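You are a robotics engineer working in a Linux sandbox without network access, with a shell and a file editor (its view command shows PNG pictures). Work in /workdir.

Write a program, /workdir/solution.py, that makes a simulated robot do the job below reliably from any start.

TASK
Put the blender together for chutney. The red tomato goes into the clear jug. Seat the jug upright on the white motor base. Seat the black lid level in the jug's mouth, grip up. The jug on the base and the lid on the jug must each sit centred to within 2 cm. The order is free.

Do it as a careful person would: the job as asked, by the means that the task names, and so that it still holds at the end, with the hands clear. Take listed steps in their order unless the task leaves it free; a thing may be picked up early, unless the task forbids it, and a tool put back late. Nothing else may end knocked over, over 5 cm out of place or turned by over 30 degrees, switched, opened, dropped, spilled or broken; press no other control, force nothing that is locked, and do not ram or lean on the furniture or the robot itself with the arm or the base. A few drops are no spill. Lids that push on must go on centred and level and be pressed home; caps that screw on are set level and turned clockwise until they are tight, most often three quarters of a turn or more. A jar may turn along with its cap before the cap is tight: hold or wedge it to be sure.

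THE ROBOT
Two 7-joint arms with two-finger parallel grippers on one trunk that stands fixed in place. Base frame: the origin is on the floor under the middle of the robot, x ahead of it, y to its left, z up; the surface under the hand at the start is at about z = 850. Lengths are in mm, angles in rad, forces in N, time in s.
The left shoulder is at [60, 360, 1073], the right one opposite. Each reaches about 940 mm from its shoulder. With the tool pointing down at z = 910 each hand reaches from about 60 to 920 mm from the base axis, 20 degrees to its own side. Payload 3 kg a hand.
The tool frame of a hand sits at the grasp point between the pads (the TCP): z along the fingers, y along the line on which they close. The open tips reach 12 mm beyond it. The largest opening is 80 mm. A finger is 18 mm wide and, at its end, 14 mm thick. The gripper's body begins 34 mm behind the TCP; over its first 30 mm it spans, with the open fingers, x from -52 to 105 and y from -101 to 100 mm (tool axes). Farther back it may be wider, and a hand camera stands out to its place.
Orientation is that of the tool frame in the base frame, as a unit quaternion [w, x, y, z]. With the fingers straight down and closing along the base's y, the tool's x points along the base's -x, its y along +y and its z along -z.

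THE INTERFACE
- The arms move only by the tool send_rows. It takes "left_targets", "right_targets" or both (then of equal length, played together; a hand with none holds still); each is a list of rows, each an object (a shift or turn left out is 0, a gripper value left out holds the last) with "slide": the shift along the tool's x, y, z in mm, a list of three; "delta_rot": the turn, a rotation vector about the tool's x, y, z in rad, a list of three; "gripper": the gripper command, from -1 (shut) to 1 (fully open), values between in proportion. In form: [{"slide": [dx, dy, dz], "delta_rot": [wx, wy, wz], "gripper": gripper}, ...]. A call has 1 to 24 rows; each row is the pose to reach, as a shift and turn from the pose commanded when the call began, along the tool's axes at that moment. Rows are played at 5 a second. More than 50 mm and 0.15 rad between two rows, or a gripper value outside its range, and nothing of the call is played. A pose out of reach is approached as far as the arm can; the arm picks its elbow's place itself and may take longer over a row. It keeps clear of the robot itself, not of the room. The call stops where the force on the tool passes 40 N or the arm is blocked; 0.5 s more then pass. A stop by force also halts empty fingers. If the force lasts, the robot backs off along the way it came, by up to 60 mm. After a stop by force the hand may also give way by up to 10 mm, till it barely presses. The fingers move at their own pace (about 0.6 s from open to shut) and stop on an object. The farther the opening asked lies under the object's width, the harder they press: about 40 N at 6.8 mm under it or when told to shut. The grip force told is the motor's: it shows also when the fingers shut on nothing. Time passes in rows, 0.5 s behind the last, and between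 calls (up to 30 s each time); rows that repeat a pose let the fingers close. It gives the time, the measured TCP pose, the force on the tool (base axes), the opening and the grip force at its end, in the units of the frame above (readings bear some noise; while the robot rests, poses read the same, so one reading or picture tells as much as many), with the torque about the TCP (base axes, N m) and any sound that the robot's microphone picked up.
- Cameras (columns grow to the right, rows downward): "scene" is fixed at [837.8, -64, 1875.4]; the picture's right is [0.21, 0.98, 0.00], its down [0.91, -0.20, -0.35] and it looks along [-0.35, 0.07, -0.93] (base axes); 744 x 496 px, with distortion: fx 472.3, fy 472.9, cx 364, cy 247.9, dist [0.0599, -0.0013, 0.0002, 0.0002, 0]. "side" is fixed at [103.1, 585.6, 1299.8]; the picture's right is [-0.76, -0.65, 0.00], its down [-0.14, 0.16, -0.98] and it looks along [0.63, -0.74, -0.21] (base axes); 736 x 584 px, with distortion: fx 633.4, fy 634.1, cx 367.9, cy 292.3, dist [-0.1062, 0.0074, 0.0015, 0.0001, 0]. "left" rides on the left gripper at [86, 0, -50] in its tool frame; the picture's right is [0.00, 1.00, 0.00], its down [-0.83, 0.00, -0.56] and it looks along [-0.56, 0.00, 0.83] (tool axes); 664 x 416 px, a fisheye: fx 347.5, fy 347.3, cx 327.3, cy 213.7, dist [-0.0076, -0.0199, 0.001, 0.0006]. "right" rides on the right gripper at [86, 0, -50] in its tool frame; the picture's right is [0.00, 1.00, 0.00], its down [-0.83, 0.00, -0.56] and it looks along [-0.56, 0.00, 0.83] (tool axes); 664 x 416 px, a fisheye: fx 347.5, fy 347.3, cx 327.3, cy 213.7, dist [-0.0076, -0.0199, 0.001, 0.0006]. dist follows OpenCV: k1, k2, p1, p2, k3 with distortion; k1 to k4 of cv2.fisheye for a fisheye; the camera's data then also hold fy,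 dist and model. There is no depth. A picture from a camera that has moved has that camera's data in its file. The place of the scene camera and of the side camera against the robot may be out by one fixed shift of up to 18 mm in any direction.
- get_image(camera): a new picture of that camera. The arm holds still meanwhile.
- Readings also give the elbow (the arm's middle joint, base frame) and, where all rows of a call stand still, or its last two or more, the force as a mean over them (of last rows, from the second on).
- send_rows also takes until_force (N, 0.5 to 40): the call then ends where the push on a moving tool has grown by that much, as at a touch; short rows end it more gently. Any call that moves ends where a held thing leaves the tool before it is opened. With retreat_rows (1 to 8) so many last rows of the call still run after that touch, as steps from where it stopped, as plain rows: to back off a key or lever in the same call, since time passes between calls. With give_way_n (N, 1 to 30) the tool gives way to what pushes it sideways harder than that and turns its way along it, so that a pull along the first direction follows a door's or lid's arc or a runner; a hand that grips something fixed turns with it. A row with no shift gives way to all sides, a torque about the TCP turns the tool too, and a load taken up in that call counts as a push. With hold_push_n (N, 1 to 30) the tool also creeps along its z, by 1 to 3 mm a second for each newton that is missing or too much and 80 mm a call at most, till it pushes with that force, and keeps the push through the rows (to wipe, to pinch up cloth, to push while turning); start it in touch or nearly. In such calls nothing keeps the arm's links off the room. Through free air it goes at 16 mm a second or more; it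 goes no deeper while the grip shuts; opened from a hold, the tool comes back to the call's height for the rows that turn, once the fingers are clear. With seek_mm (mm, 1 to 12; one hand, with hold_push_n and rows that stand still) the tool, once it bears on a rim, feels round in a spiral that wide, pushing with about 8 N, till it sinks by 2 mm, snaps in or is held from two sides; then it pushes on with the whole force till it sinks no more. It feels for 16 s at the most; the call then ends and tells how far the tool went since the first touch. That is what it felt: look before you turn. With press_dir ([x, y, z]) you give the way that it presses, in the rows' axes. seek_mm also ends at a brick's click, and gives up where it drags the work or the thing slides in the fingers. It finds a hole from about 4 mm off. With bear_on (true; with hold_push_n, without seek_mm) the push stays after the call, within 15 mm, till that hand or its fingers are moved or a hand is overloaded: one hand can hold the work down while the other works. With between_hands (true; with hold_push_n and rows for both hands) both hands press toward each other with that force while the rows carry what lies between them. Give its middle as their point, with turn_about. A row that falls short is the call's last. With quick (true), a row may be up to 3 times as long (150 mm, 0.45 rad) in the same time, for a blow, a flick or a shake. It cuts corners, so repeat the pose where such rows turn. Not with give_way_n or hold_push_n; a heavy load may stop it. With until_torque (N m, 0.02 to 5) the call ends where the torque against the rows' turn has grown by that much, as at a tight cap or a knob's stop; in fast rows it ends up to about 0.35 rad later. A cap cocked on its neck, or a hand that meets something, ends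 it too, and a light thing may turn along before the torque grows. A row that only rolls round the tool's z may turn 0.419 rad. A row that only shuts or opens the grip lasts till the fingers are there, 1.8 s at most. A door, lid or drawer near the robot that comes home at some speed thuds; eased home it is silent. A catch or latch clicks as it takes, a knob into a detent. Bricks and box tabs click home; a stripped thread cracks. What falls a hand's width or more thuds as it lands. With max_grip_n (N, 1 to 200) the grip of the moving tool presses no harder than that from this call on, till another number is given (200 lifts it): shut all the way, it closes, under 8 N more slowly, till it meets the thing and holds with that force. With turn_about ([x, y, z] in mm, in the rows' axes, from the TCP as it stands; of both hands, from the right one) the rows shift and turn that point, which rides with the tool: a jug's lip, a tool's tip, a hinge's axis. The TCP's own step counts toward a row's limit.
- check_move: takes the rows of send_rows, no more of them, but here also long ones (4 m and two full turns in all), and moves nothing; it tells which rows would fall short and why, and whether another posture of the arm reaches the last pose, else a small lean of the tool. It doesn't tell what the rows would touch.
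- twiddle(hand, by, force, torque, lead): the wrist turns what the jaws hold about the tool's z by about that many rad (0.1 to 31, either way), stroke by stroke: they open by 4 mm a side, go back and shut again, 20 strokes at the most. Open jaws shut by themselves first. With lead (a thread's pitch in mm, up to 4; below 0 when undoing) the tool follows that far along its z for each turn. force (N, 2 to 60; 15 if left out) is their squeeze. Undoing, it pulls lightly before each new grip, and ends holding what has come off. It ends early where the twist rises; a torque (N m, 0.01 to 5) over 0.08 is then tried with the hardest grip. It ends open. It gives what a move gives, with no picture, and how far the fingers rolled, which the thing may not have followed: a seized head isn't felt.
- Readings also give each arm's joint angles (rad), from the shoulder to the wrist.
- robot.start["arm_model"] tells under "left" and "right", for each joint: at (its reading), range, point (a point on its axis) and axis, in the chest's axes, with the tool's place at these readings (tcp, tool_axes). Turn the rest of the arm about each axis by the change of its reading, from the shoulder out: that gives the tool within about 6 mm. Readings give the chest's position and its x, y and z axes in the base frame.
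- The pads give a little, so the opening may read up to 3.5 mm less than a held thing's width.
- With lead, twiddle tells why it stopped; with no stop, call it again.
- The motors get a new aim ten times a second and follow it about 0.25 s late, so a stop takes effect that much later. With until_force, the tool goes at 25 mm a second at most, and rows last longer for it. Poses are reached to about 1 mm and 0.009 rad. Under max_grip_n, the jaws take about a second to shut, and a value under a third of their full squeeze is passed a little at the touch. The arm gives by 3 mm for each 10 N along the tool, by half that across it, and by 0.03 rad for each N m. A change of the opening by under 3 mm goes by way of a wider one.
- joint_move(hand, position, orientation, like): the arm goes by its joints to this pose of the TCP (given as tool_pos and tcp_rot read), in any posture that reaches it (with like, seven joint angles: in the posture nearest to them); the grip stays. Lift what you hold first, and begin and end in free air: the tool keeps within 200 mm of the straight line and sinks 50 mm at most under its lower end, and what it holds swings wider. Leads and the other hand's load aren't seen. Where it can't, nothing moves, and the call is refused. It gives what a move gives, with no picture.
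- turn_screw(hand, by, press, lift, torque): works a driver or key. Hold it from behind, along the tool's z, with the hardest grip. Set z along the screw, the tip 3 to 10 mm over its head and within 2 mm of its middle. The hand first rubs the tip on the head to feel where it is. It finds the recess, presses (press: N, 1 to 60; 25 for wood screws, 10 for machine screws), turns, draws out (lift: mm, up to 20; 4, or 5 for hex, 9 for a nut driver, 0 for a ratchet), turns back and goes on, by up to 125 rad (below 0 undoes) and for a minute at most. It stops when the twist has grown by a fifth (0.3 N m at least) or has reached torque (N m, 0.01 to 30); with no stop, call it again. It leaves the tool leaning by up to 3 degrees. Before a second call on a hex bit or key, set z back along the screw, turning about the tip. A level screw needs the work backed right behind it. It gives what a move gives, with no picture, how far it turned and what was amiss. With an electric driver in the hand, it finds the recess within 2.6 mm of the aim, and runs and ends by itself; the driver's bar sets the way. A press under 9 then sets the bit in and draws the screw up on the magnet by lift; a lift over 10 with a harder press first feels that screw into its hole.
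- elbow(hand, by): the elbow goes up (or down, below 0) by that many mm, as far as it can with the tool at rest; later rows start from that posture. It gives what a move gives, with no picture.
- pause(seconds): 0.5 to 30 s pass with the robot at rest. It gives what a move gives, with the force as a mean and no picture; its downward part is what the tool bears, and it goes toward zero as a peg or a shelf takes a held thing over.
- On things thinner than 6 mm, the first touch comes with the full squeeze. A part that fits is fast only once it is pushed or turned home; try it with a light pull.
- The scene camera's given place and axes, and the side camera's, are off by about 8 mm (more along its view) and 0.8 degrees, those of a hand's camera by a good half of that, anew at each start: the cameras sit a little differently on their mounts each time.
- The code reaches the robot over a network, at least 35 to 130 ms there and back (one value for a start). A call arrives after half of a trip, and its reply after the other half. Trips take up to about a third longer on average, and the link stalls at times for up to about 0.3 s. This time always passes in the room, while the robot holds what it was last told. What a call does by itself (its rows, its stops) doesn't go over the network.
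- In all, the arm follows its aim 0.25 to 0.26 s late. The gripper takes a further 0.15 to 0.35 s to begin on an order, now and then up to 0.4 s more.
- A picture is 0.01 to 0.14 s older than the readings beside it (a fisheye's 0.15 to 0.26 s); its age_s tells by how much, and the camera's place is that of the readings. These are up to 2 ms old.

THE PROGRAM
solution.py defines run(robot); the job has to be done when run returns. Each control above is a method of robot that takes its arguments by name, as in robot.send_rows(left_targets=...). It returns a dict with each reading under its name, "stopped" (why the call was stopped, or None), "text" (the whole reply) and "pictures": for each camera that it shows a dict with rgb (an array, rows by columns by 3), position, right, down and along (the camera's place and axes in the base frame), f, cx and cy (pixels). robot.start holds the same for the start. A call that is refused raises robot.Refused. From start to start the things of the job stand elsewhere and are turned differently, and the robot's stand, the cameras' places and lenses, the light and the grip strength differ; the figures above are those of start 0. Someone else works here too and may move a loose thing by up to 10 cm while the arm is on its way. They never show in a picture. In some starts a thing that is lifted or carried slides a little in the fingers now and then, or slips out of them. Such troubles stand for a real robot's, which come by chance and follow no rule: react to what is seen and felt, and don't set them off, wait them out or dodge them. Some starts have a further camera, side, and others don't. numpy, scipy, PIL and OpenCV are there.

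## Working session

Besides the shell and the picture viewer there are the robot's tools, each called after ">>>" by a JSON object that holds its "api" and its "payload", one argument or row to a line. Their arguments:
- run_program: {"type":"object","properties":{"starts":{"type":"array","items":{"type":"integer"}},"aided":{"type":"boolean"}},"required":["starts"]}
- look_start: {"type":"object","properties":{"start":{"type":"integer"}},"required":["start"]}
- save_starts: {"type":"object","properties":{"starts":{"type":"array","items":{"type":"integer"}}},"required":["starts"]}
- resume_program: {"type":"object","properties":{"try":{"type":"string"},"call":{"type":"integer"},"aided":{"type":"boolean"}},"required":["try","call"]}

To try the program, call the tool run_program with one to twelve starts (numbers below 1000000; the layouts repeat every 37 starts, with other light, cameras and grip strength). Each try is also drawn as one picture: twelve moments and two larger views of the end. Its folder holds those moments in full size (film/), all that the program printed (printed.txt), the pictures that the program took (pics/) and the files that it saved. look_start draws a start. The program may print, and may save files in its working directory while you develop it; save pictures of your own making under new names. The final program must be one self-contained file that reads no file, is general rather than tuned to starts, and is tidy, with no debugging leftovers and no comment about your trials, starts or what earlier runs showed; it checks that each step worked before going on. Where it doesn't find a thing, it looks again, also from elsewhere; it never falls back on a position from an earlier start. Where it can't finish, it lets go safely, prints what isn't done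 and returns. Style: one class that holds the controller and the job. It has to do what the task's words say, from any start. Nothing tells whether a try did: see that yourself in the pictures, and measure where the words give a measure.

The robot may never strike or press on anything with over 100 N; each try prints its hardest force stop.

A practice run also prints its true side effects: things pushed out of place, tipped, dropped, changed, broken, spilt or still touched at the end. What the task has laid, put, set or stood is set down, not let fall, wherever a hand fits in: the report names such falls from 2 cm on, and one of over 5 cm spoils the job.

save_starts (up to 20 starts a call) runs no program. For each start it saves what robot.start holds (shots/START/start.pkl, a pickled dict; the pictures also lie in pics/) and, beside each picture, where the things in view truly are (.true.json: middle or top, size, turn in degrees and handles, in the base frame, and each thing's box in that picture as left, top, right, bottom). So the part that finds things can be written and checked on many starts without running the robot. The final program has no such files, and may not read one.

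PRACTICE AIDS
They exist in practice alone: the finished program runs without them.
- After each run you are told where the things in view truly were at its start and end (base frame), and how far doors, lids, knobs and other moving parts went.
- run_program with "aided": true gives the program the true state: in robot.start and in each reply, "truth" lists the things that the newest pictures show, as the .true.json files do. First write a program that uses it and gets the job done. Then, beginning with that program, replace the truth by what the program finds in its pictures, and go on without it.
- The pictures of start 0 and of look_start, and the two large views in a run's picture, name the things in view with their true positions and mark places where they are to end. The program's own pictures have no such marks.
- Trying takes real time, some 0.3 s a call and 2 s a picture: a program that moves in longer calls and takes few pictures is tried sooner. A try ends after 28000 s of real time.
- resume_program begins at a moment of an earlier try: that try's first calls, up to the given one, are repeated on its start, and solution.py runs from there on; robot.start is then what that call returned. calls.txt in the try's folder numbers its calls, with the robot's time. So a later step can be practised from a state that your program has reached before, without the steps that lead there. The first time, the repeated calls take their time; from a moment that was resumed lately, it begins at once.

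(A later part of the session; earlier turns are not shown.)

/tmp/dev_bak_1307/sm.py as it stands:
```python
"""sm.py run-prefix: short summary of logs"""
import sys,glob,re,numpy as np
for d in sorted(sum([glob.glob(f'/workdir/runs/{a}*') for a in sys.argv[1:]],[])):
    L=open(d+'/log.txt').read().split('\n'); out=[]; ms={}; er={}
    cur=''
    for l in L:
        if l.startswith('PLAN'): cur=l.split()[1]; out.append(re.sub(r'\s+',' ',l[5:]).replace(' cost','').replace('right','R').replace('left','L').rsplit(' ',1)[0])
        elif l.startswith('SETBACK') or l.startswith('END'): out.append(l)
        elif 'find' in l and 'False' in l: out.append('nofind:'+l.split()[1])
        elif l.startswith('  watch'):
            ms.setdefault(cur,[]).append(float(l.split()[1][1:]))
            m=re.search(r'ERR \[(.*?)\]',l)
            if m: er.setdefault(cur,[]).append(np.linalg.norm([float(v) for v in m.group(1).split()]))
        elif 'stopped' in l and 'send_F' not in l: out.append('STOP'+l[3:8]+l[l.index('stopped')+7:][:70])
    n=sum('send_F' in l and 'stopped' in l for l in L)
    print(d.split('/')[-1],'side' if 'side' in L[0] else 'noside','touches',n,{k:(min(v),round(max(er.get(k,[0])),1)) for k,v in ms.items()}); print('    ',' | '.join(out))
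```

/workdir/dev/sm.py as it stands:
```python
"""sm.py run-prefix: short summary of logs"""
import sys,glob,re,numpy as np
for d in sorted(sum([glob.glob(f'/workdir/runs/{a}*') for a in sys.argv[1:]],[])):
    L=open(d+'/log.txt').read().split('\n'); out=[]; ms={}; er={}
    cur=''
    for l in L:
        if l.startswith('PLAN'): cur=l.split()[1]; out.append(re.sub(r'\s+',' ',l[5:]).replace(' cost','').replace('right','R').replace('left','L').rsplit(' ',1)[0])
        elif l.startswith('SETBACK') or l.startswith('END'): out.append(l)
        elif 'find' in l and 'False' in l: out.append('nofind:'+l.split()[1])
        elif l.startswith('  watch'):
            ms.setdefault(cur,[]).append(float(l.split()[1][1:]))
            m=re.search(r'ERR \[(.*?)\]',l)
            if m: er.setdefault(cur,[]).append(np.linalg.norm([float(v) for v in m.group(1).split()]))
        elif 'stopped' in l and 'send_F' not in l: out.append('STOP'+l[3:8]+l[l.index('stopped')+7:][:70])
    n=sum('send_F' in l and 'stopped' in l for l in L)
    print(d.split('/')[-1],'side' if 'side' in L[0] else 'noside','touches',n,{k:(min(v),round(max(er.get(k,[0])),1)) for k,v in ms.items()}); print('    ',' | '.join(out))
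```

>>> {"api": "run_program", "payload": {
  "starts": [32,0,3,5,15,35,12,20,18,34,73,27],
  "aided": true
}}

```text
start 32: the program ran to its end; ended at 198 s after 112 calls; force stops 0; side effects: none; picture: runs/021_start32/film.png
truly, at the start (base frame, mm): tomato middle [645.0, 207.0, 876.0]; blender jug top [601.0, 51.0, 872.0], turned 0.0 degrees; blender jug middle [626.0, 51.0, 953.0], turned 0.0 degrees; blender's base top [862.0, -240.0, 1000.0], turned 71.0 degrees; blender lid middle [596.0, -125.0, 869.0], turned -86.0 degrees; blender jug's rim top [601.0, 51.0, 1055.0], turned 90.0 degrees; kettle lid middle [901.0, 135.0, 1065.0], turned to -0.0 degrees (shut 0.0, open 82.0); kitchen scale tare button middle [594.0, 345.0, 869.0], slid to -0.0 (shut 0.0, open 2.0)
truly, at the end (base frame, mm): tomato middle [862.0, -240.0, 1048.0]; blender jug top [862.0, -240.0, 1022.0], turned 42.0 degrees; blender jug middle [881.0, -224.0, 1103.0], turned 42.0 degrees; blender's base top [862.0, -240.0, 1000.0], turned 71.0 degrees; blender lid middle [862.0, -242.0, 1212.0], turned -69.0 degrees; blender jug's rim top [862.0, -240.0, 1205.0], turned 132.0 degrees
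truly, parts that move: kettle lid turns from 0 (shut) to 82 (open) degrees: -0 at the start, -0 to -0 on the way, -0 at the end; kitchen scale tare button slides from 0 (shut) to 2 (open) mm: -0 at the start, -0 to -0 on the way, -0 at the end; kettle switch turns from 0 (shut) to 14 (open) degrees: 0 at the start, 0 to 0 on the way, 0 at the end; timer dial turns from 0 (shut) to 355 (open) degrees: 0 at the start, 0 to 0 on the way, 0 at the end; blender drive turns from 0 (shut) to 180 (open) degrees: 4.6 at the start, 4.6 to 4.6 on the way, 4.6 at the end; blender speed dial turns from 0 (shut) to 120 (open) degrees: 0 at the start, 0 to 0 on the way, 0 at the end
The blender is put together.

start 0: the program ran to its end; ended at 208 s after 112 calls; force stops 0; side effects: none; picture: runs/021_start0/film.png
truly, at the start (base frame, mm): tomato middle [741.0, 168.0, 876.0]; blender jug top [584.0, 28.0, 872.0], turned 0.0 degrees; blender jug middle [609.0, 28.0, 953.0], turned 0.0 degrees; blender's base top [831.0, -173.0, 1000.0], turned -48.0 degrees; blender lid middle [589.0, -165.0, 869.0], turned -33.0 degrees; blender jug's rim top [584.0, 28.0, 1055.0], turned 90.0 degrees; blender drive middle [831.0, -173.0, 996.0], turned to -0.0 degrees (shut 0.0, open 180.0); blender speed dial middle [769.0, -104.0, 935.0], turned to 0.0 degrees (shut 0.0, open 120.0)
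truly, at the end (base frame, mm): tomato middle [831.0, -170.0, 1048.0]; blender jug top [831.0, -174.0, 1022.0], turned 39.0 degrees; blender jug middle [850.0, -158.0, 1103.0], turned 39.0 degrees; blender's base top [831.0, -173.0, 1000.0], turned -48.0 degrees; blender lid middle [830.0, -174.0, 1212.0], turned 7.0 degrees; blender jug's rim top [831.0, -174.0, 1205.0], turned 129.0 degrees
truly, parts that move: blender drive turns from 0 (shut) to 180 (open) degrees: -0 at the start, -0 to -0 on the way, 0 at the end; blender speed dial turns from 0 (shut) to 120 (open) degrees: 0 at the start, 0 to 0 on the way, 0 at the end; kettle lid turns from 0 (shut) to 82 (open) degrees: -0 at the start, -0 to -0 on the way, -0 at the end; kettle switch turns from 0 (shut) to 14 (open) degrees: 0 at the start, 0 to 0 on the way, 0 at the end; timer dial turns from 0 (shut) to 355 (open) degrees: 0 at the start, 0 to 0 on the way, 0 at the end; kitchen scale tare button slides from 0 (shut) to 2 (open) mm: -0 at the start, -0 to -0 on the way, -0 at the end
The blender is put together.

start 3: the program ran to its end; ended at 206 s after 110 calls; force stops 0; side effects: none; picture: runs/021_start3/film.png
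truly, at the start (base frame, mm): tomato middle [565.0, 178.0, 876.0]; blender jug top [550.0, 14.0, 872.0], turned 0.0 degrees; blender jug middle [575.0, 14.0, 953.0], turned 0.0 degrees; blender's base top [839.0, -195.0, 1000.0], turned -106.0 degrees; blender lid middle [584.0, -194.0, 869.0], turned 40.0 degrees; blender jug's rim top [550.0, 14.0, 1055.0], turned 90.0 degrees; kettle lid middle [901.0, 135.0, 1065.0], turned to -0.0 degrees (shut 0.0, open 82.0); blender drive middle [839.0, -195.0, 996.0], turned to -0.3 degrees (shut 0.0, open 180.0)
truly, at the end (base frame, mm): tomato middle [839.0, -195.0, 1048.0]; blender jug top [839.0, -195.0, 1022.0], turned 59.0 degrees; blender jug middle [851.0, -174.0, 1103.0], turned 59.0 degrees; blender's base top [839.0, -195.0, 1000.0], turned -106.0 degrees; blender lid middle [839.0, -199.0, 1212.0], turned 60.0 degrees; blender jug's rim top [839.0, -195.0, 1205.0], turned 149.0 degrees
truly, parts that move: kettle lid turns from 0 (shut) to 82 (open) degrees: -0 at the start, -0 to -0 on the way, -0 at the end; blender drive turns from 0 (shut) to 180 (open) degrees: -0.3 at the start, -0.3 to -0.3 on the way, -0.3 at the end; kitchen scale tare button slides from 0 (shut) to 2 (open) mm: -0 at the start, -0 to -0 on the way, -0 at the end; kettle switch turns from 0 (shut) to 14 (open) degrees: 0 at the start, 0 to 0 on the way, 0 at the end; timer dial turns from 0 (shut) to 355 (open) degrees: 0 at the start, 0 to 0 on the way, 0 at the end; blender speed dial turns from 0 (shut) to 120 (open) degrees: 0 at the start, 0 to 0 on the way, 0 at the end
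The blender is put together.

start 5: the program ran to its end; ended at 198 s after 107 calls; force stops 0; side effects: none; picture: runs/021_start5/film.png
truly, at the start (base frame, mm): tomato middle [671.0, 220.0, 876.0]; blender jug top [651.0, -22.0, 872.0], turned 0.0 degrees; blender jug middle [676.0, -22.0, 953.0], turned 0.0 degrees; blender's base top [873.0, -262.0, 1000.0], turned -96.0 degrees; blender lid middle [651.0, -257.0, 869.0], turned 158.0 degrees; blender jug's rim top [651.0, -22.0, 1055.0], turned 90.0 degrees; blender drive middle [873.0, -262.0, 996.0], turned to -0.0 degrees (shut 0.0, open 180.0)
truly, at the end (base frame, mm): tomato middle [876.0, -262.0, 1048.0]; blender jug top [874.0, -262.0, 1022.0], turned -64.0 degrees; blender jug middle [885.0, -284.0, 1103.0], turned -64.0 degrees; blender's base top [873.0, -262.0, 1000.0], turned -96.0 degrees; blender lid middle [873.0, -259.0, 1212.0], turned -162.0 degrees; blender jug's rim top [874.0, -262.0, 1205.0], turned 26.0 degrees
truly, parts that move: blender drive turns from 0 (shut) to 180 (open) degrees: -0 at the start, -0 to -0 on the way, -0 at the end; kettle lid turns from 0 (shut) to 82 (open) degrees: -0 at the start, -0 to -0 on the way, -0 at the end; kitchen scale tare button slides from 0 (shut) to 2 (open) mm: -0 at the start, -0 to -0 on the way, -0 at the end; kettle switch turns from 0 (shut) to 14 (open) degrees: 0 at the start, 0 to 0 on the way, 0 at the end; timer dial turns from 0 (shut) to 355 (open) degrees: 0 at the start, 0 to 0 on the way, 0 at the end; blender speed dial turns from 0 (shut) to 120 (open) degrees: 0 at the start, 0 to 0 on the way, 0 at the end
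The blender is put together.

start 15: the program ran to its end; ended at 532 s after 312 calls; force stops 0; side effects: none; picture: runs/021_start15/film.png
truly, at the start (base frame, mm): tomato middle [782.0, 219.0, 876.0]; blender jug top [723.0, 11.0, 872.0], turned 0.0 degrees; blender jug middle [748.0, 11.0, 953.0], turned 0.0 degrees; blender's base top [938.0, -194.0, 1000.0], turned -98.0 degrees; blender lid middle [655.0, -269.0, 869.0], turned -102.0 degrees; blender jug's rim top [723.0, 11.0, 1055.0], turned 90.0 degrees
truly, at the end (base frame, mm): tomato middle [945.0, -194.0, 1048.0]; blender jug top [938.0, -193.0, 1022.0], turned -20.0 degrees; blender jug middle [961.0, -202.0, 1103.0], turned -20.0 degrees; blender's base top [938.0, -194.0, 1000.0], turned -98.0 degrees; blender lid middle [656.0, -270.0, 869.0], turned -98.0 degrees; blender jug's rim top [938.0, -193.0, 1205.0], turned 70.0 degrees
truly, parts that move: kettle lid turns from 0 (shut) to 82 (open) degrees: -0 at the start, -0 to -0 on the way, -0 at the end; kettle switch turns from 0 (shut) to 14 (open) degrees: 0 at the start, 0 to 0 on the way, 0 at the end; timer dial turns from 0 (shut) to 355 (open) degrees: 0 at the start, 0 to 0 on the way, 0 at the end; kitchen scale tare button slides from 0 (shut) to 2 (open) mm: -0 at the start, -0 to -0 on the way, -0 at the end; blender speed dial turns from 0 (shut) to 120 (open) degrees: 0 at the start, 0 to 0 on the way, 0 at the end; blender drive turns from 0 (shut) to 180 (open) degrees: -0 at the start, -0 to -0 on the way, 0 at the end
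Setback: no free way for the lid.
Setback: no free way for the lid.
Setback: no free way for the lid.
Setback: no free way for the lid.
Setback: no free way for the lid.
Setback: no free way for the lid.
Setback: no free way for the lid.
Setback: no free way for the lid.
Setback: no free way for the lid.
Setback: no free way for the lid.
Not done: the lid is not seen in its place with the jug.

start 35: the program ran to its end; ended at 212 s after 114 calls; force stops 0; side effects: none; picture: runs/021_start35/film.png
truly, at the start (base frame, mm): tomato middle [651.0, 260.0, 876.0]; blender jug top [572.0, 95.0, 872.0], turned 0.0 degrees; blender jug middle [597.0, 95.0, 953.0], turned 0.0 degrees; blender's base top [872.0, -160.0, 1000.0], turned -95.0 degrees; blender lid middle [635.0, -94.0, 869.0], turned -24.0 degrees; blender jug's rim top [572.0, 95.0, 1055.0], turned 90.0 degrees
truly, at the end (base frame, mm): tomato middle [874.0, -161.0, 1048.0]; blender jug top [872.0, -160.0, 1022.0], turned -64.0 degrees; blender jug middle [883.0, -182.0, 1103.0], turned -64.0 degrees; blender's base top [872.0, -160.0, 1000.0], turned -95.0 degrees; blender lid middle [872.0, -159.0, 1212.0], turned -18.0 degrees; blender jug's rim top [872.0, -160.0, 1205.0], turned 26.0 degrees
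truly, parts that move: kettle lid turns from 0 (shut) to 82 (open) degrees: -0 at the start, -0 to -0 on the way, -0 at the end; kitchen scale tare button slides from 0 (shut) to 2 (open) mm: -0 at the start, -0 to -0 on the way, -0 at the end; kettle switch turns from 0 (shut) to 14 (open) degrees: 0 at the start, 0 to 0 on the way, 0 at the end; timer dial turns from 0 (shut) to 355 (open) degrees: 0 at the start, 0 to 0 on the way, 0 at the end; blender speed dial turns from 0 (shut) to 120 (open) degrees: 0 at the start, 0 to 0 on the way, 0 at the end; blender drive turns from 0 (shut) to 180 (open) degrees: -0 at the start, -0 to -0 on the way, -0 at the end
The blender is put together.

start 12: the program ran to its end; ended at 175 s after 65 calls; force stops 0; side effects: blender jug tipped; picture: runs/021_start12/film.png
truly, at the start (base frame, mm): tomato middle [592.0, 143.0, 876.0]; blender jug top [559.0, 18.0, 872.0], turned 0.0 degrees; blender jug middle [584.0, 18.0, 953.0], turned 0.0 degrees; blender's base top [840.0, -137.0, 1000.0], turned -59.0 degrees; blender lid middle [595.0, -191.0, 869.0], turned -66.0 degrees; blender jug's rim top [559.0, 18.0, 1055.0], turned 90.0 degrees; blender drive middle [840.0, -137.0, 996.0], turned to -0.0 degrees (shut 0.0, open 180.0); kettle lid middle [901.0, 135.0, 1065.0], turned to -0.0 degrees (shut 0.0, open 82.0); kitchen scale tare button middle [594.0, 345.0, 869.0], slid to -0.0 (shut 0.0, open 2.0); blender plug middle [1038.0, -320.0, 1160.0], turned -90.0 degrees; blender speed dial middle [792.0, -58.0, 935.0], turned to 0.0 degrees (shut 0.0, open 120.0); blender cord middle [928.0, -298.0, 973.0]; blender middle [840.0, -137.0, 925.0], turned -149.0 degrees
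truly, at the end (base frame, mm): tomato middle [722.0, -157.0, 875.0]; blender jug top [527.0, 2.0, 910.0], turned 51.0 degrees; blender jug middle [604.0, -30.0, 901.0], turned 51.0 degrees; blender's base top [840.0, -137.0, 1000.0], turned -59.0 degrees; blender lid middle [584.0, -217.0, 869.0], turned -69.0 degrees; blender jug's rim top [672.0, -109.0, 920.0], turned 58.0 degrees
truly, parts that move: blender drive turns from 0 (shut) to 180 (open) degrees: -0 at the start, -0 to -0 on the way, -0 at the end; kettle lid turns from 0 (shut) to 82 (open) degrees: -0 at the start, -0 to -0 on the way, -0 at the end; kitchen scale tare button slides from 0 (shut) to 2 (open) mm: -0 at the start, -0 to -0 on the way, -0 at the end; blender speed dial turns from 0 (shut) to 120 (open) degrees: 0 at the start, 0 to 0 on the way, 0 at the end; kettle switch turns from 0 (shut) to 14 (open) degrees: 0 at the start, 0 to 0 on the way, 0 at the end; timer dial turns from 0 (shut) to 355 (open) degrees: 0 at the start, 0 to 0 on the way, 0 at the end
Setback: the jug slipped out of the fingers.
Setback: no hand can bring the tomato to its place.
Setback: no hand can bring the tomato to its place.
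Setback: no hand can bring the tomato to its place.
Setback: no hand can bring the tomato to its place.
Setback: no hand can bring the tomato to its place.
Setback: no hand can bring the tomato to its place.
Setback: no hand can bring the tomato to its place.
Setback: no hand can bring the tomato to its place.
Setback: no hand can bring the tomato to its place.
Setback: no hand can bring the tomato to its place.
Not done: the tomato is not seen in its place with the jug.
Not done: the jug is not seen in its place with the base.
Not done: the lid is not seen in its place with the jug.

start 20: the program ran to its end; ended at 271 s after 141 calls; force stops 0; side effects: none; picture: runs/021_start20/film.png
truly, at the start (base frame, mm): tomato middle [644.0, 187.0, 876.0]; blender jug top [614.0, 61.0, 872.0], turned 0.0 degrees; blender jug middle [639.0, 61.0, 953.0], turned 0.0 degrees; blender's base top [883.0, -131.0, 1000.0], turned 7.0 degrees; blender lid middle [605.0, -224.0, 869.0], turned -85.0 degrees; blender jug's rim top [614.0, 61.0, 1055.0], turned 90.0 degrees
truly, at the end (base frame, mm): tomato middle [871.0, -143.0, 1048.0]; blender jug top [883.0, -132.0, 1022.0], turned -1.0 degrees; blender jug middle [908.0, -132.0, 1103.0], turned -1.0 degrees; blender's base top [883.0, -131.0, 1000.0], turned 7.0 degrees; blender lid middle [883.0, -132.0, 1212.0], turned -67.0 degrees; blender jug's rim top [883.0, -132.0, 1205.0], turned 89.0 degrees
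truly, parts that move: kettle lid turns from 0 (shut) to 82 (open) degrees: -0 at the start, -0 to -0 on the way, -0 at the end; kitchen scale tare button slides from 0 (shut) to 2 (open) mm: -0 at the start, -0 to -0 on the way, -0 at the end; kettle switch turns from 0 (shut) to 14 (open) degrees: 0 at the start, 0 to 0 on the way, 0 at the end; timer dial turns from 0 (shut) to 355 (open) degrees: 0 at the start, 0 to 0 on the way, 0 at the end; blender speed dial turns from 0 (shut) to 120 (open) degrees: 0 at the start, 0 to 0 on the way, 0 at the end; blender drive turns from 0 (shut) to 180 (open) degrees: -0 at the start, -0 to -0 on the way, -0 at the end
Setback: the jug slipped out of the fingers.
The blender is put together.

start 18: the program ran to its end; ended at 4 s after 1 calls; force stops 0; side effects: none; picture: runs/021_start18/film.png
truly, at the start (base frame, mm): tomato middle [697.0, -339.0, 876.0]; blender jug top [422.0, -387.0, 872.0], turned -45.0 degrees; blender jug middle [439.0, -405.0, 953.0], turned -45.0 degrees; blender's base top [393.0, -697.0, 1000.0], turned -28.0 degrees; blender lid middle [287.0, -525.0, 869.0], turned 137.0 degrees; blender jug's rim top [422.0, -387.0, 1055.0], turned 45.0 degrees; blender drive middle [393.0, -697.0, 996.0], turned to -0.0 degrees (shut 0.0, open 180.0); blender plug middle [543.0, -925.0, 1160.0], turned -135.0 degrees
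truly, at the end (base frame, mm): tomato middle [697.0, -339.0, 876.0]; blender jug top [422.0, -387.0, 872.0], turned -45.0 degrees; blender jug middle [439.0, -405.0, 953.0], turned -45.0 degrees; blender's base top [393.0, -697.0, 1000.0], turned -28.0 degrees; blender lid middle [287.0, -525.0, 869.0], turned 137.0 degrees; blender jug's rim top [422.0, -387.0, 1055.0], turned 45.0 degrees
truly, parts that move: blender drive turns from 0 (shut) to 180 (open) degrees: -0 at the start, -0 to -0 on the way, -0 at the end
Setback: no free way through the air.
Setback: no free way through the air.
Setback: no free way through the air.
Setback: no free way through the air.
Setback: no free way through the air.
Setback: no free way through the air.
Setback: no free way through the air.
Setback: no free way through the air.
Setback: no free way through the air.
Setback: no free way through the air.
Setback: no free way through the air.
Setback: no free way through the air.
Not done: the tomato is not seen in its place with the jug.
Not done: the jug is not seen in its place with the base.
Not done: the lid is not seen in its place with the jug.

start 34: the program ran to its end; ended at 70 s after 23 calls; force stops 0; side effects: none; picture: runs/021_start34/film.png
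truly, at the start (base frame, mm): tomato middle [683.0, 183.0, 876.0]; blender jug top [569.0, 1.0, 872.0], turned 0.0 degrees; blender jug middle [594.0, 1.0, 953.0], turned 0.0 degrees; blender lid middle [595.0, -197.0, 869.0], turned 36.0 degrees; blender jug's rim top [569.0, 1.0, 1055.0], turned 90.0 degrees
truly, at the end (base frame, mm): tomato middle [683.0, 183.0, 876.0]; blender jug top [569.0, 1.0, 872.0], turned 0.0 degrees; blender jug middle [594.0, 1.0, 953.0], turned 0.0 degrees; blender lid middle [595.0, -197.0, 869.0], turned 36.0 degrees; blender jug's rim top [569.0, 1.0, 1055.0], turned 90.0 degrees
truly, parts that move: kettle lid turns from 0 (shut) to 82 (open) degrees: -0 at the start, -0 to -0 on the way, -0 at the end; kitchen scale tare button slides from 0 (shut) to 2 (open) mm: -0 at the start, -0 to -0 on the way, -0 at the end; kettle switch turns from 0 (shut) to 14 (open) degrees: 0 at the start, 0 to 0 on the way, 0 at the end
The base is nowhere to be seen standing.
Not done: the tomato is not seen in its place with the jug.
Not done: the jug is not seen in its place with the base.
Not done: the lid is not seen in its place with the jug.

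start 73: the program ran to its end; ended at 7 s after 1 calls; force stops 0; side effects: none; picture: runs/021_start73/film.png
truly, at the start (base frame, mm): tomato middle [679.0, -292.0, 876.0]; blender jug top [540.0, -408.0, 872.0], turned -45.0 degrees; blender jug middle [557.0, -426.0, 953.0], turned -45.0 degrees; blender's base top [420.0, -721.0, 1000.0], turned 67.0 degrees; blender lid middle [288.0, -527.0, 869.0], turned -15.0 degrees; blender jug's rim top [540.0, -408.0, 1055.0], turned 45.0 degrees; blender drive middle [420.0, -721.0, 996.0], turned to -0.1 degrees (shut 0.0, open 180.0); kettle lid middle [767.0, -506.0, 1065.0], turned to -0.0 degrees (shut 0.0, open 82.0)
truly, at the end (base frame, mm): tomato middle [679.0, -292.0, 876.0]; blender jug top [540.0, -408.0, 872.0], turned -45.0 degrees; blender jug middle [557.0, -426.0, 953.0], turned -45.0 degrees; blender's base top [420.0, -721.0, 1000.0], turned 67.0 degrees; blender lid middle [288.0, -527.0, 869.0], turned -15.0 degrees; blender jug's rim top [540.0, -408.0, 1055.0], turned 45.0 degrees
truly, parts that move: blender drive turns from 0 (shut) to 180 (open) degrees: -0.1 at the start, -0.1 to -0.1 on the way, -0.1 at the end; kettle lid turns from 0 (shut) to 82 (open) degrees: -0 at the start, -0 to -0 on the way, -0 at the end
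Setback: no free way through the air.
Setback: no free way through the air.
Setback: no free way through the air.
Setback: no free way through the air.
Setback: no free way through the air.
Setback: no free way through the air.
Setback: no free way through the air.
Setback: no free way through the air.
Setback: no free way through the air.
Setback: no free way through the air.
Setback: no free way through the air.
Setback: no free way through the air.
Not done: the tomato is not seen in its place with the jug.
Not done: the jug is not seen in its place with the base.
Not done: the lid is not seen in its place with the jug.

start 27: the program ran to its end; ended at 225 s after 113 calls; force stops 0; side effects: none; picture: runs/021_start27/film.png
truly, at the start (base frame, mm): tomato middle [640.0, -359.0, 876.0]; blender jug top [454.0, -431.0, 872.0], turned -45.0 degrees; blender jug middle [472.0, -449.0, 953.0], turned -45.0 degrees; blender's base top [417.0, -677.0, 1000.0], turned -51.0 degrees; blender lid middle [283.0, -551.0, 869.0], turned -45.0 degrees; blender jug's rim top [454.0, -431.0, 1055.0], turned 45.0 degrees; blender drive middle [417.0, -677.0, 996.0], turned to -0.0 degrees (shut 0.0, open 180.0); blender speed dial middle [358.0, -605.0, 935.0], turned to 0.0 degrees (shut 0.0, open 120.0)
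truly, at the end (base frame, mm): tomato middle [415.0, -677.0, 1048.0]; blender jug top [416.0, -677.0, 1022.0], turned -46.0 degrees; blender jug middle [434.0, -695.0, 1103.0], turned -46.0 degrees; blender's base top [417.0, -677.0, 1000.0], turned -51.0 degrees; blender lid middle [416.0, -676.0, 1212.0], turned -44.0 degrees; blender jug's rim top [416.0, -677.0, 1205.0], turned 44.0 degrees
truly, parts that move: blender drive turns from 0 (shut) to 180 (open) degrees: -0 at the start, -0 to -0 on the way, -0 at the end; blender speed dial turns from 0 (shut) to 120 (open) degrees: 0 at the start, 0 to 0 on the way, 0 at the end; kettle lid turns from 0 (shut) to 82 (open) degrees: -0 at the start, -0 to -0 on the way, -0 at the end; kettle switch turns from 0 (shut) to 14 (open) degrees: 0 at the start, 0 to 0 on the way, 0 at the end; kitchen scale tare button slides from 0 (shut) to 2 (open) mm: -0 at the start, -0 to -0 on the way, -0 at the end; timer dial turns from 0 (shut) to 355 (open) degrees: 0 at the start, 0 to 0 on the way, 0 at the end
Setback: the lid is no longer where it was.
The blender is put together.
```

```bash
cd /workdir; python dev/sm.py 021 | cut -c1-420; echo; grep -n -A45 "PLAN jug" runs/021_start12/log.txt | cut -c1-200; cat runs/021_start18/log.txt | head -8;  cat runs/021_start73/log.txt | head -12
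```

```text
021_start0 noside touches 4 {'jug': (0.69, np.float64(3.1)), 'lid': (0.95, np.float64(1.7))}
     tomato L 0.4 [195. 0. -0.] -> [195. 0. -0.] | jug R 5.6 [330. 25. -2.5] -> [370. 25. -2.5] | lid R 0.7 [315. 35. -0.] -> [355. 35. -0.] | END t 207.7 []
021_start12 noside touches 1 {'jug': (0.86, np.float64(2.2))}
     tomato L 3.6 [225. 49. -0.] -> [225. 0. -0.] | jug L 2.4 [45. 62. -2.5] -> [ 5. 62. -2.5] | STOP #42  in row 19 (left hand): the held thing left the tool; the commanded po | SETBACK the jug slipped out of the fingers | nofind:jug | nofind:jug | SETBACK no hand can bring the tomato to its place | SETBACK no hand can bring the tomato to its place | SETBACK no hand can bring the tomato to its place | SETBACK no han
021_start15 noside touches 22 {'jug': (0.84, np.float64(2.5)), 'lid': (0.97, np.float64(2.8))}
     tomato L 0.5 [195. 0. -0.] -> [195. 0. -0.] | jug R 0.7 [ 0. 49. 2.5] -> [-20. 49. 2.5] | lid R 6.3 [270. 55. -0.] -> [370. 55. -0.] | SETBACK no free way for the lid | lid R 6.7 [330. 55. -0.] -> [370. 55. -0.] | SETBACK no free way for the lid | STOP #117 in row 4 (right hand): the arm was blocked (forearm on something outs | lid R 7.4 [270. 55. -0.] -> [370. 55. -0.] | SETBACK no free way for the lid | lid R 
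021_start18 noside touches 0 {}
     nofind:base | SETBACK no free way through the air | nofind:base | SETBACK no free way through the air | nofind:base | SETBACK no free way through the air | nofind:base | SETBACK no free way through the air | nofind:base | SETBACK no free way through the air | nofind:base | SETBACK no free way through the air | nofind:base | SETBACK no free way through the air | nofind:base | SETBACK no free way through the air |
021_start20 noside touches 4 {'jug': (0.77, np.float64(2.4)), 'lid': (0.93, np.float64(1.3))}
     tomato L 3.6 [225. 49. -0.] -> [225. 0. -0.] | jug R 1.2 [30. 49. -2.5] -> [10. 49. -2.5] | STOP #52  in row 12 (right hand): the held thing left the tool; the commanded p | SETBACK the jug slipped out of the fingers | jug R 1.1 [315. 42. 2.5] -> [315. 42. 2.5] | lid R 1.6 [345. 49. -0.] -> [365. 49. -0.] | END t 270.9 []
021_start27 noside touches 4 {'jug': (0.61, np.float64(0.9)), 'lid': (0.82, np.float64(1.4))}
     tomato R 0.5 [165. 15. -0.] -> [165. 0. -0.] | jug R 0.2 [300. 25. -2.5] -> [300. 25. -2.5] | lid R 8.7 [105. 0. -0.] -> [105. 0. -0.] | SETBACK the lid is no longer where it was | lid R 2.8 [225. 49. -0.] -> [225. 49. -0.] | END t 225.1 []
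021_start3 noside touches 4 {'jug': (0.69, np.float64(2.5)), 'lid': (0.93, np.float64(1.7))}
     tomato L 0.2 [120. 0. -0.] -> [120. 0. -0.] | jug R 1.6 [330. 25. -2.5] -> [370. 25. -2.5] | lid R 0.7 [330. 35. -0.] -> [350. 35. -0.] | END t 206.2 []
021_start32 noside touches 4 {'jug': (0.66, np.float64(2.5)), 'lid': (0.95, np.float64(1.6))}
     tomato L 0.4 [105. 0. -0.] -> [105. 0. -0.] | jug R 3.3 [345. 25. -2.5] -> [385. 25. -2.5] | lid R 0.8 [345. 35. -0.] -> [365. 35. -0.] | END t 197.6 []
021_start34 noside touches 0 {}
     nofind:base | nofind:base | nofind:base | nofind:base | nofind:base | nofind:base | nofind:base | nofind:base | nofind:base | END t 69.8 ['tomato', 'jug', 'lid']
021_start35 noside touches 4 {'jug': (0.76, np.float64(2.3)), 'lid': (0.96, np.float64(2.2))}
     tomato L 0.5 [195. 15. -0.] -> [195. 0. -0.] | jug R 0.7 [15. 35. 2.5] -> [-25. 35. 2.5] | lid R 1.1 [ 0. 42. -0.] -> [ 0. 42. -0.] | END t 211.7 []
021_start5 noside touches 4 {'jug': (0.62, np.float64(1.7)), 'lid': (0.97, np.float64(1.1))}
     tomato L 0.2 [180. 0. -0.] -> [180. 0. -0.] | jug R 5.3 [45. 25. 2.5] -> [-15. 25. 2.5] | lid R 0.9 [330. 35. -0.] -> [370. 35. -0.] | END t 197.6 []
021_start73 noside touches 0 {}
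     nofind:lid | SETBACK no free way through the air | nofind:lid | SETBACK no free way through the air | nofind:lid | SETBACK no free way through the air | nofind:lid | SETBACK no free way through the air | nofind:lid | SETBACK no free way through the air | nofind:lid | SETBACK no free way through the air | nofind:lid | SETBACK no free way through the air | nofind:lid | SETBACK no free way through the air | nofind:

59:PLAN jug left cost 2.4 [45.  62.  -2.5] -> [ 5.  62.  -2.5] 1.3s
60-    #30 joint l t84 [ 485.3   41.7 1256.6] [44.7 62.  -2.6] F[-0.2, -0.6, 0.2] op79.8  
61-    #31 send_ l t86 [ 485.3   41.6 1256.5] [44.7 62.  -2.6] F[-0.4, 0.3, -0.1] op44.2  
62-    #32 pic 8 left
63-  track base left True m1.00 [ 839.1 -137.   850.1] tilt[0. 0.] ERR [-0.9  0.   0.1] [0. 0.]
64-  track lid left False m0.00 
65-  track jug left True m0.77 [558.2  18.5 850.4] tilt[-0.  0.] ERR [-0.8 -0.5  0.4] [-0.  0.]
66-    #33 send_ l t88 [ 510.6   66.7 1236.7] [45.2 62.1 -2.6] F[1.0, -0.1, -0.3] op44.2  
67-    #34 send_ l t90 [ 509.7   65.  1099.9] [45.  61.9 -2.1] F[-0.5, -0.3, 0.6] op44.2  
68-    #35 pic 9 left
69-  track base left False m0.43 
70-  track lid left False m0.09 
71-  track jug left True m0.85 [558.3  18.5 850.4] tilt[-0.  0.] ERR [-0.7 -0.5  0.4] [-0.  0.]
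72-    #36 send_ l t92 [ 510.3   67.2 1100.1] [45.1 61.7 -2.7] F[0.1, 0.0, -0.4] op44.2  
73-    #37 send_F l t96 [ 510.7   66.6 1056.4] [45.  62.4 -2.7] F[-0.4, -0.5, -0.4] op44.2  
74-    #38 pic 10 left
75-  track base left False m0.00 
76-  track lid left False m0.28 
77-  track jug left True m0.86 [558.4  18.5 850.4] tilt[-0. -0.] ERR [-0.6 -0.5  0.4] [-0. -0.]
78-    #39 send_ l t98 [ 510.2   66.6 1056.7] [45.2 62.3 -2.3] F[-1.2, 1.0, 0.5] op4.1  
79-    #40 send_ l t101 [ 510.    66.2 1086.9] [45.2 62.2 -2.5] F[0.3, 0.1, -8.6] op6.1  
80-    #41 pic 11 left
81-  watch m0.86 (stay 0.16) [493.2  68.  865.2] tilt[ 16.2 -14.2] ERR [ 1.6 -0.4 -1.5] [-0.4 -0.1]
82-    #42 send_ l t106 [ 512.7   72.9 1092.8] [ 44.5  63.7 -24.6] F[0.6, 0.6, 1.3] op0.0 stopped in row 19 (left hand): the held thing left the tool; the commanded pose is now the 
83-SETBACK the jug slipped out of the fingers
84-    #43 send_ l t107 [ 512.7   72.9 1092.8] [ 44.5  63.7 -24.6] F[0.4, -1.2, 0.7] op35.9  
85-    #44 send_ l t109 [ 512.6   72.8 1131.8] [ 44.5  63.7 -24.6] F[-0.6, 0.0, -0.6] op35.9  
86-    #45 send_ l t112 [ 446.3  115.6 1179.9] [ 44.5  63.7 -24.6] F[-0.1, 0.3, 0.5] op35.9  
87-    #46 send_ l t113 [ 446.3  115.6 1179.9] [ 44.5  63.7 -24.6] F[-0.5, 1.1, -0.2] op79.8  
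88-    #47 joint l t118 [ 599.5   42.3 1224.3] [-150.    35.    -0.1] F[-0.4, -0.9, 0.5] op79.8  
89-    #48 pic 12 left
90-  track jug left False m0.16 
91-    #49 joint l t122 [ 534.9  -22.8 1223.9] [59.9 35.   0.1] F[1.5, -0.2, -1.3] op79.8  
92-    #50 pic 13 left
93-  track jug left False m0.22 
94-  find jug 2 views (array([ 430. ,   14. , 1000.1]), False) 2.5s 
95-    #51 joint l t127 [ 399.9  323.9 1320.5] [-179.7   -0.1    0. ] F[-0.4, -0.4, 0.9] op79.8  
96-    #52 pic 14 scene
97-    #53 pic 15 right
98-    #54 pic 16 left
99-  find jug 5 views (array([ 838. , -136. , 1000.1]), False) 7.8s 
100-    #55 joint r t140 [ 797.  -159.9 1229.5] [30. 35.  0.] F[0.8, 0.0, 0.4] op80.0  
101-    #56 pic 17 right
102-  find jug 6 views (array([ 838. , -136. , 1000.1]), True) 9.6s [ 840.1 -138.2  997.7] tilt[-7.1 -1. ] ERR [ 330.5 -153.6   88.9] [-52.5  33.7]
103-    #57 joint r t152 [ 735.  -139.  1351.4] [-0.2 49.7  0.1] F[-0.7, -0.6, 0.8] op80.0  
104-    #58 pic 18 right
cameras ['scene', 'right', 'left']
  find base 3 views (array([ 394., -700.,  850.]), False) 2.7s 
    #1 joint r t4 [ 400.1 -324.  1319.8] [-179.8    0.    -0. ] F[0.1, -0.3, 0.6] op79.9  
SETBACK no free way through the air
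  find base 3 views (array([ 394., -700.,  850.]), False) 4.5s 
SETBACK no free way through the air
  find base 3 views (array([ 394., -700.,  850.]), False) 3.2s 
SETBACK no free way through the air
cameras ['scene', 'right', 'left']
  find base 3 views (array([ 418., -724.,  850.]), True) 4.0s [ 419.3 -720.7  850. ] tilt[ 0. -0.] ERR [-0.7  0.3  0. ] [ 0. -0.]
  find jug 3 views (array([ 538., -406.,  850.]), True) 4.8s [ 539.4 -406.6  850. ] tilt[-0.  0.] ERR [-0.6  1.4 -0. ] [-0.  0.]
  find lid 3 views (array([ 436., -790.,  850.]), False) 1.5s 
    #1 joint r t7 [ 400.5 -323.8 1320. ] [180.   -0.    0.1] F[0.0, 0.1, 0.5] op80.1  
SETBACK no free way through the air
  find lid 3 views (array([ 436., -790.,  850.]), False) 0.6s 
SETBACK no free way through the air
  find lid 3 views (array([ 436., -790.,  850.]), False) 0.6s 
SETBACK no free way through the air
  find lid 3 views (array([ 436., -790.,  850.]), False) 0.6s 
SETBACK no free way through the air
```

View /workdir/runs/021_start12/film.png

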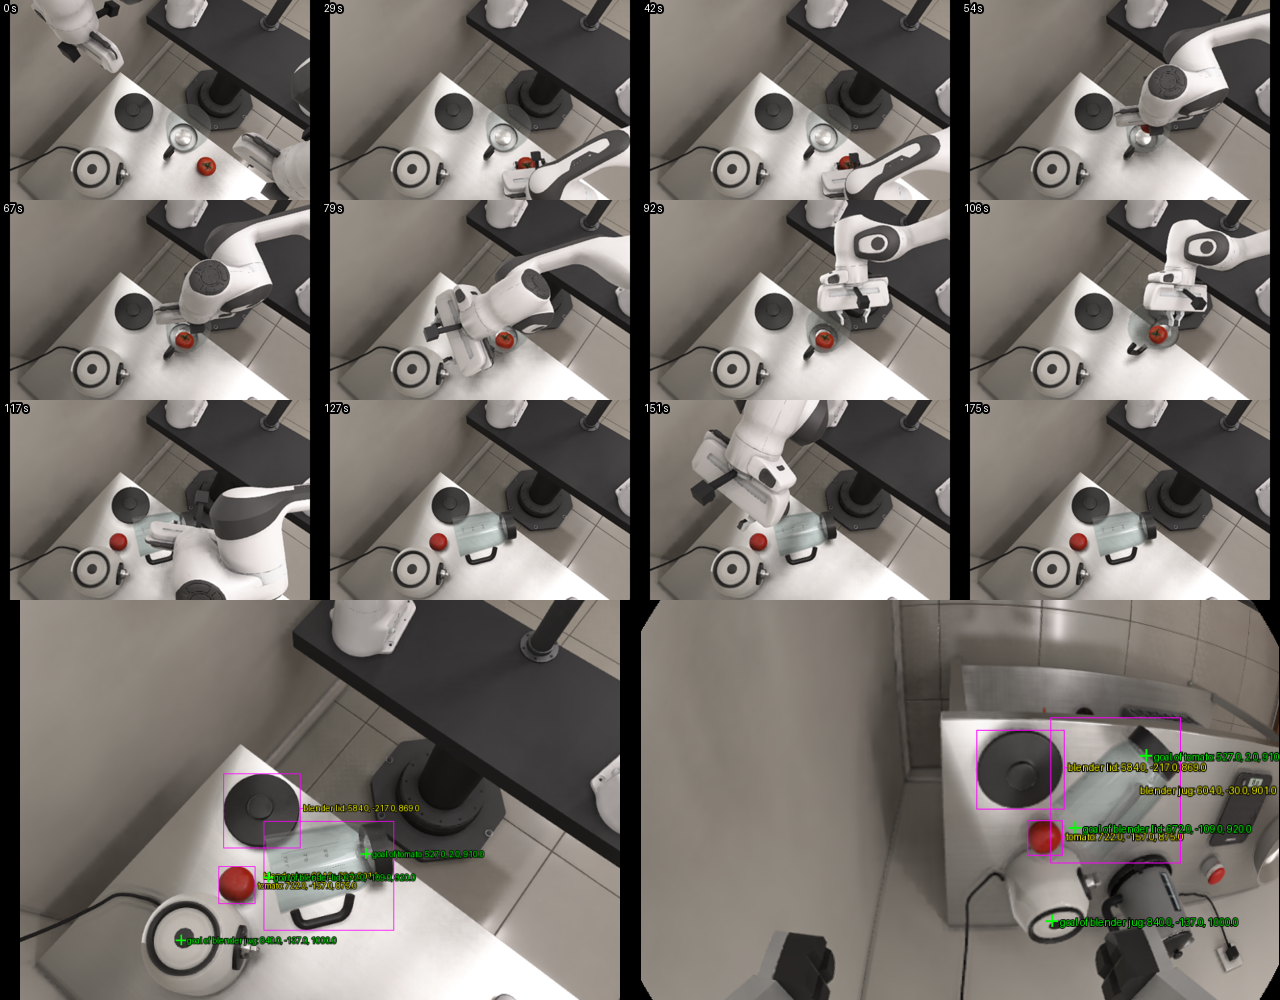

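```bash
cd /workdir; export OMP_NUM_THREADS=1; sed -n 40,60p runs/021_start12/log.txt | cut -c1-200; python dev/sm.py 019 | grep -o "jug [LR] [0-9.]* \[[^]]*\] -> \[[^]]*\]" | tr '\n' ';'; grep -B12 "PLAN jug" runs/021_start0/log.txt | cut -c1-180; grep -B3 "PLAN jug" runs/019_start32/log.txt | cut -c1-180
```

```text
  track jug left True m0.82 [557.5  18.4 850.2] tilt[-0.  0.] ERR [-1.5  0.4  0.2] [-0.  0.]
    #17 send_ l t54 [ 558.    18.9 1112.5] [-135.    -0.1    0.1] F[0.2, 0.4, -1.4] op61.1  
    #18 send_ l t56 [ 558.    19.  1093.7] [-135.    -0.1    0.1] F[-0.4, -0.5, -1.2] op61.1  
    #19 send_F l t60 [ 557.1   18.1 1021. ] [-135.    -0.3   -0. ] F[1.0, -0.3, 0.1] op61.1 stopped in row 21 (left hand): the force on the tool changed by as much as was asked; the  
    #20 send_ l t62 [ 557.    18.1 1022.7] [-135.    -0.1    0.1] F[-0.2, 0.9, -1.8] op61.1  
    #21 pic 5 left
  track base left False m0.00 
  track lid left False m0.61 
  track jug left True m0.84 [557.5  18.4 850.3] tilt[-0.  0.] ERR [-1.5  0.4  0.3] [-0.  0.]
    #22 send_ l t64 [ 557.    18.1 1022.7] [-135.    -0.1    0.1] F[-1.4, 0.1, 0.0] op73.2  thud
    #23 send_ l t67 [ 557.3   18.2 1132.3] [-135.    -0.1    0.1] F[-0.3, -0.7, 0.2] op73.2  
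    #24 send_ l t69 [ 483.3   67.9 1179.2] [-135.    -0.1    0.1] F[-0.2, 0.0, 0.2] op73.2  
    #25 send_ l t71 [ 483.3   67.9 1179.2] [-135.    -0.1    0.1] F[0.5, 0.7, -0.3] op79.8  
    #26 joint l t72 [ 581.8   60.  1213.8] [-119.9   34.8   -0.1] F[0.4, -0.2, -0.1] op79.8  
    #27 pic 6 left
  track tomato left True m1.00 [572.   30.6 877.1] tilt[ 0. -0.] ERR [-1.  -0.4  2.1] [ 0. -0.]
    #28 joint l t79 [ 730.7  -74.  1203.8] [-30.1  50.1  -0. ] F[-0.1, 0.8, 0.1] op79.8  
    #29 pic 7 left
  track base left True m1.00 [ 838.9 -136.9  850.1] tilt[0. 0.] ERR [-1.1  0.1  0.1] [0. 0.]
PLAN jug left cost 2.4 [45.  62.  -2.5] -> [ 5.  62.  -2.5] 1.3s
    #30 joint l t84 [ 485.3   41.7 1256.6] [44.7 62.  -2.6] F[-0.2, -0.6, 0.2] op79.8  
jug R 0.2 [ 0. 35. -2.5] -> [ 0. 35. -2.5];jug R 0.6 [30. 25. -2.5] -> [10. 25. -2.5];jug R 0.1 [ 0. 35. -2.5] -> [ 0. 35. -2.5];jug R 0.1 [ 0. 35. -2.5] -> [ 0. 35. -2.5];jug R 0.3 [330. 35. 2.5] -> [330. 35. 2.5];jug R 0.4 [15. 35. -2.5] -> [15. 35. -2.5];jug R 5.0 [330. 25. -2.5] -> [370. 25. -2.5];jug R 0.3 [15. 35. -2.5] -> [15. 35. -2.5];jug R 0.1 [345. 35. -2.5] -> [345. 35. -2.5];jug R 4.8 [45. 25. 2.5] -> [ 5. 25. 2.5];jug R 3.2 [345. 25. -2.5] -> [385. 25. -2.5];jug R 0.1 [15. 25. -2.5] -> [15. 25. -2.5];jug R 0.4 [330. 25. 2.5] -> [330. 25. 2.5];jug R 0.1 [300. 25. -2.5] -> [300. 25. -2.5];  track lid left True m0.84 [ 586.4 -163.5  850. ] tilt[-0.  0.] ERR [-2.6  1.5  0. ] truetilt 0
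  track jug left True m0.65 [581.7  29.4 849.8] tilt[-0.  0.] ERR [-2.3  1.4 -0.2] [-0.  0.]
    #22 send_ l t53 [ 581.6   29.1 1023.9] [-165.1    0.     0.2] F[-0.8, 0.9, 0.0] op72.9  thud
    #23 send_ l t56 [ 581.3   29.5 1131.2] [-165.1    0.     0.2] F[-0.1, 0.3, -0.5] op72.9  
    #24 send_ l t58 [ 503.2   77.6 1181.6] [-165.1    0.     0.2] F[0.3, 0.1, -0.3] op72.9  
    #25 send_ l t60 [ 503.2   77.5 1181.6] [-165.1    0.     0.2] F[-0.2, -0.5, 1.1] op79.5  
    #26 joint l t62 [ 605.9   71.6 1213.9] [-120.3   35.2   -0.2] F[-0.2, 0.3, 0.0] op79.5  
    #27 pic 6 left
  track tomato left True m1.00 [585.9  27.7 873.7] tilt[-0.  0.] ERR [-1.1 -3.3  1.7] [-0.  0.]
    #28 joint l t68 [ 720.  -109.5 1204.1] [-29.9  49.9  -0. ] F[0.0, 0.3, 0.2] op79.5  
    #29 pic 7 left
  track base left True m1.00 [ 832.5 -173.   850. ] tilt[-0. -0.] ERR [1.5 0.  0. ] [-0. -0.]
PLAN jug right cost 5.6 [330.   25.   -2.5] -> [370.   25.   -2.5] 1.5s
    #28 joint l t67 [ 756.1 -177.9 1203.6] [-29.9  49.8  -0. ] F[-0.1, 0.7, -0.2] op80.0  
    #29 pic 7 left
  track base left True m1.00 [ 864.7 -240.4  849.9] tilt[0. 0.] ERR [ 2.7 -0.4 -0.1] [0. 0.]
PLAN jug right cost 3.2 [345.   25.   -2.5] -> [385.   25.   -2.5] 0.7s
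```

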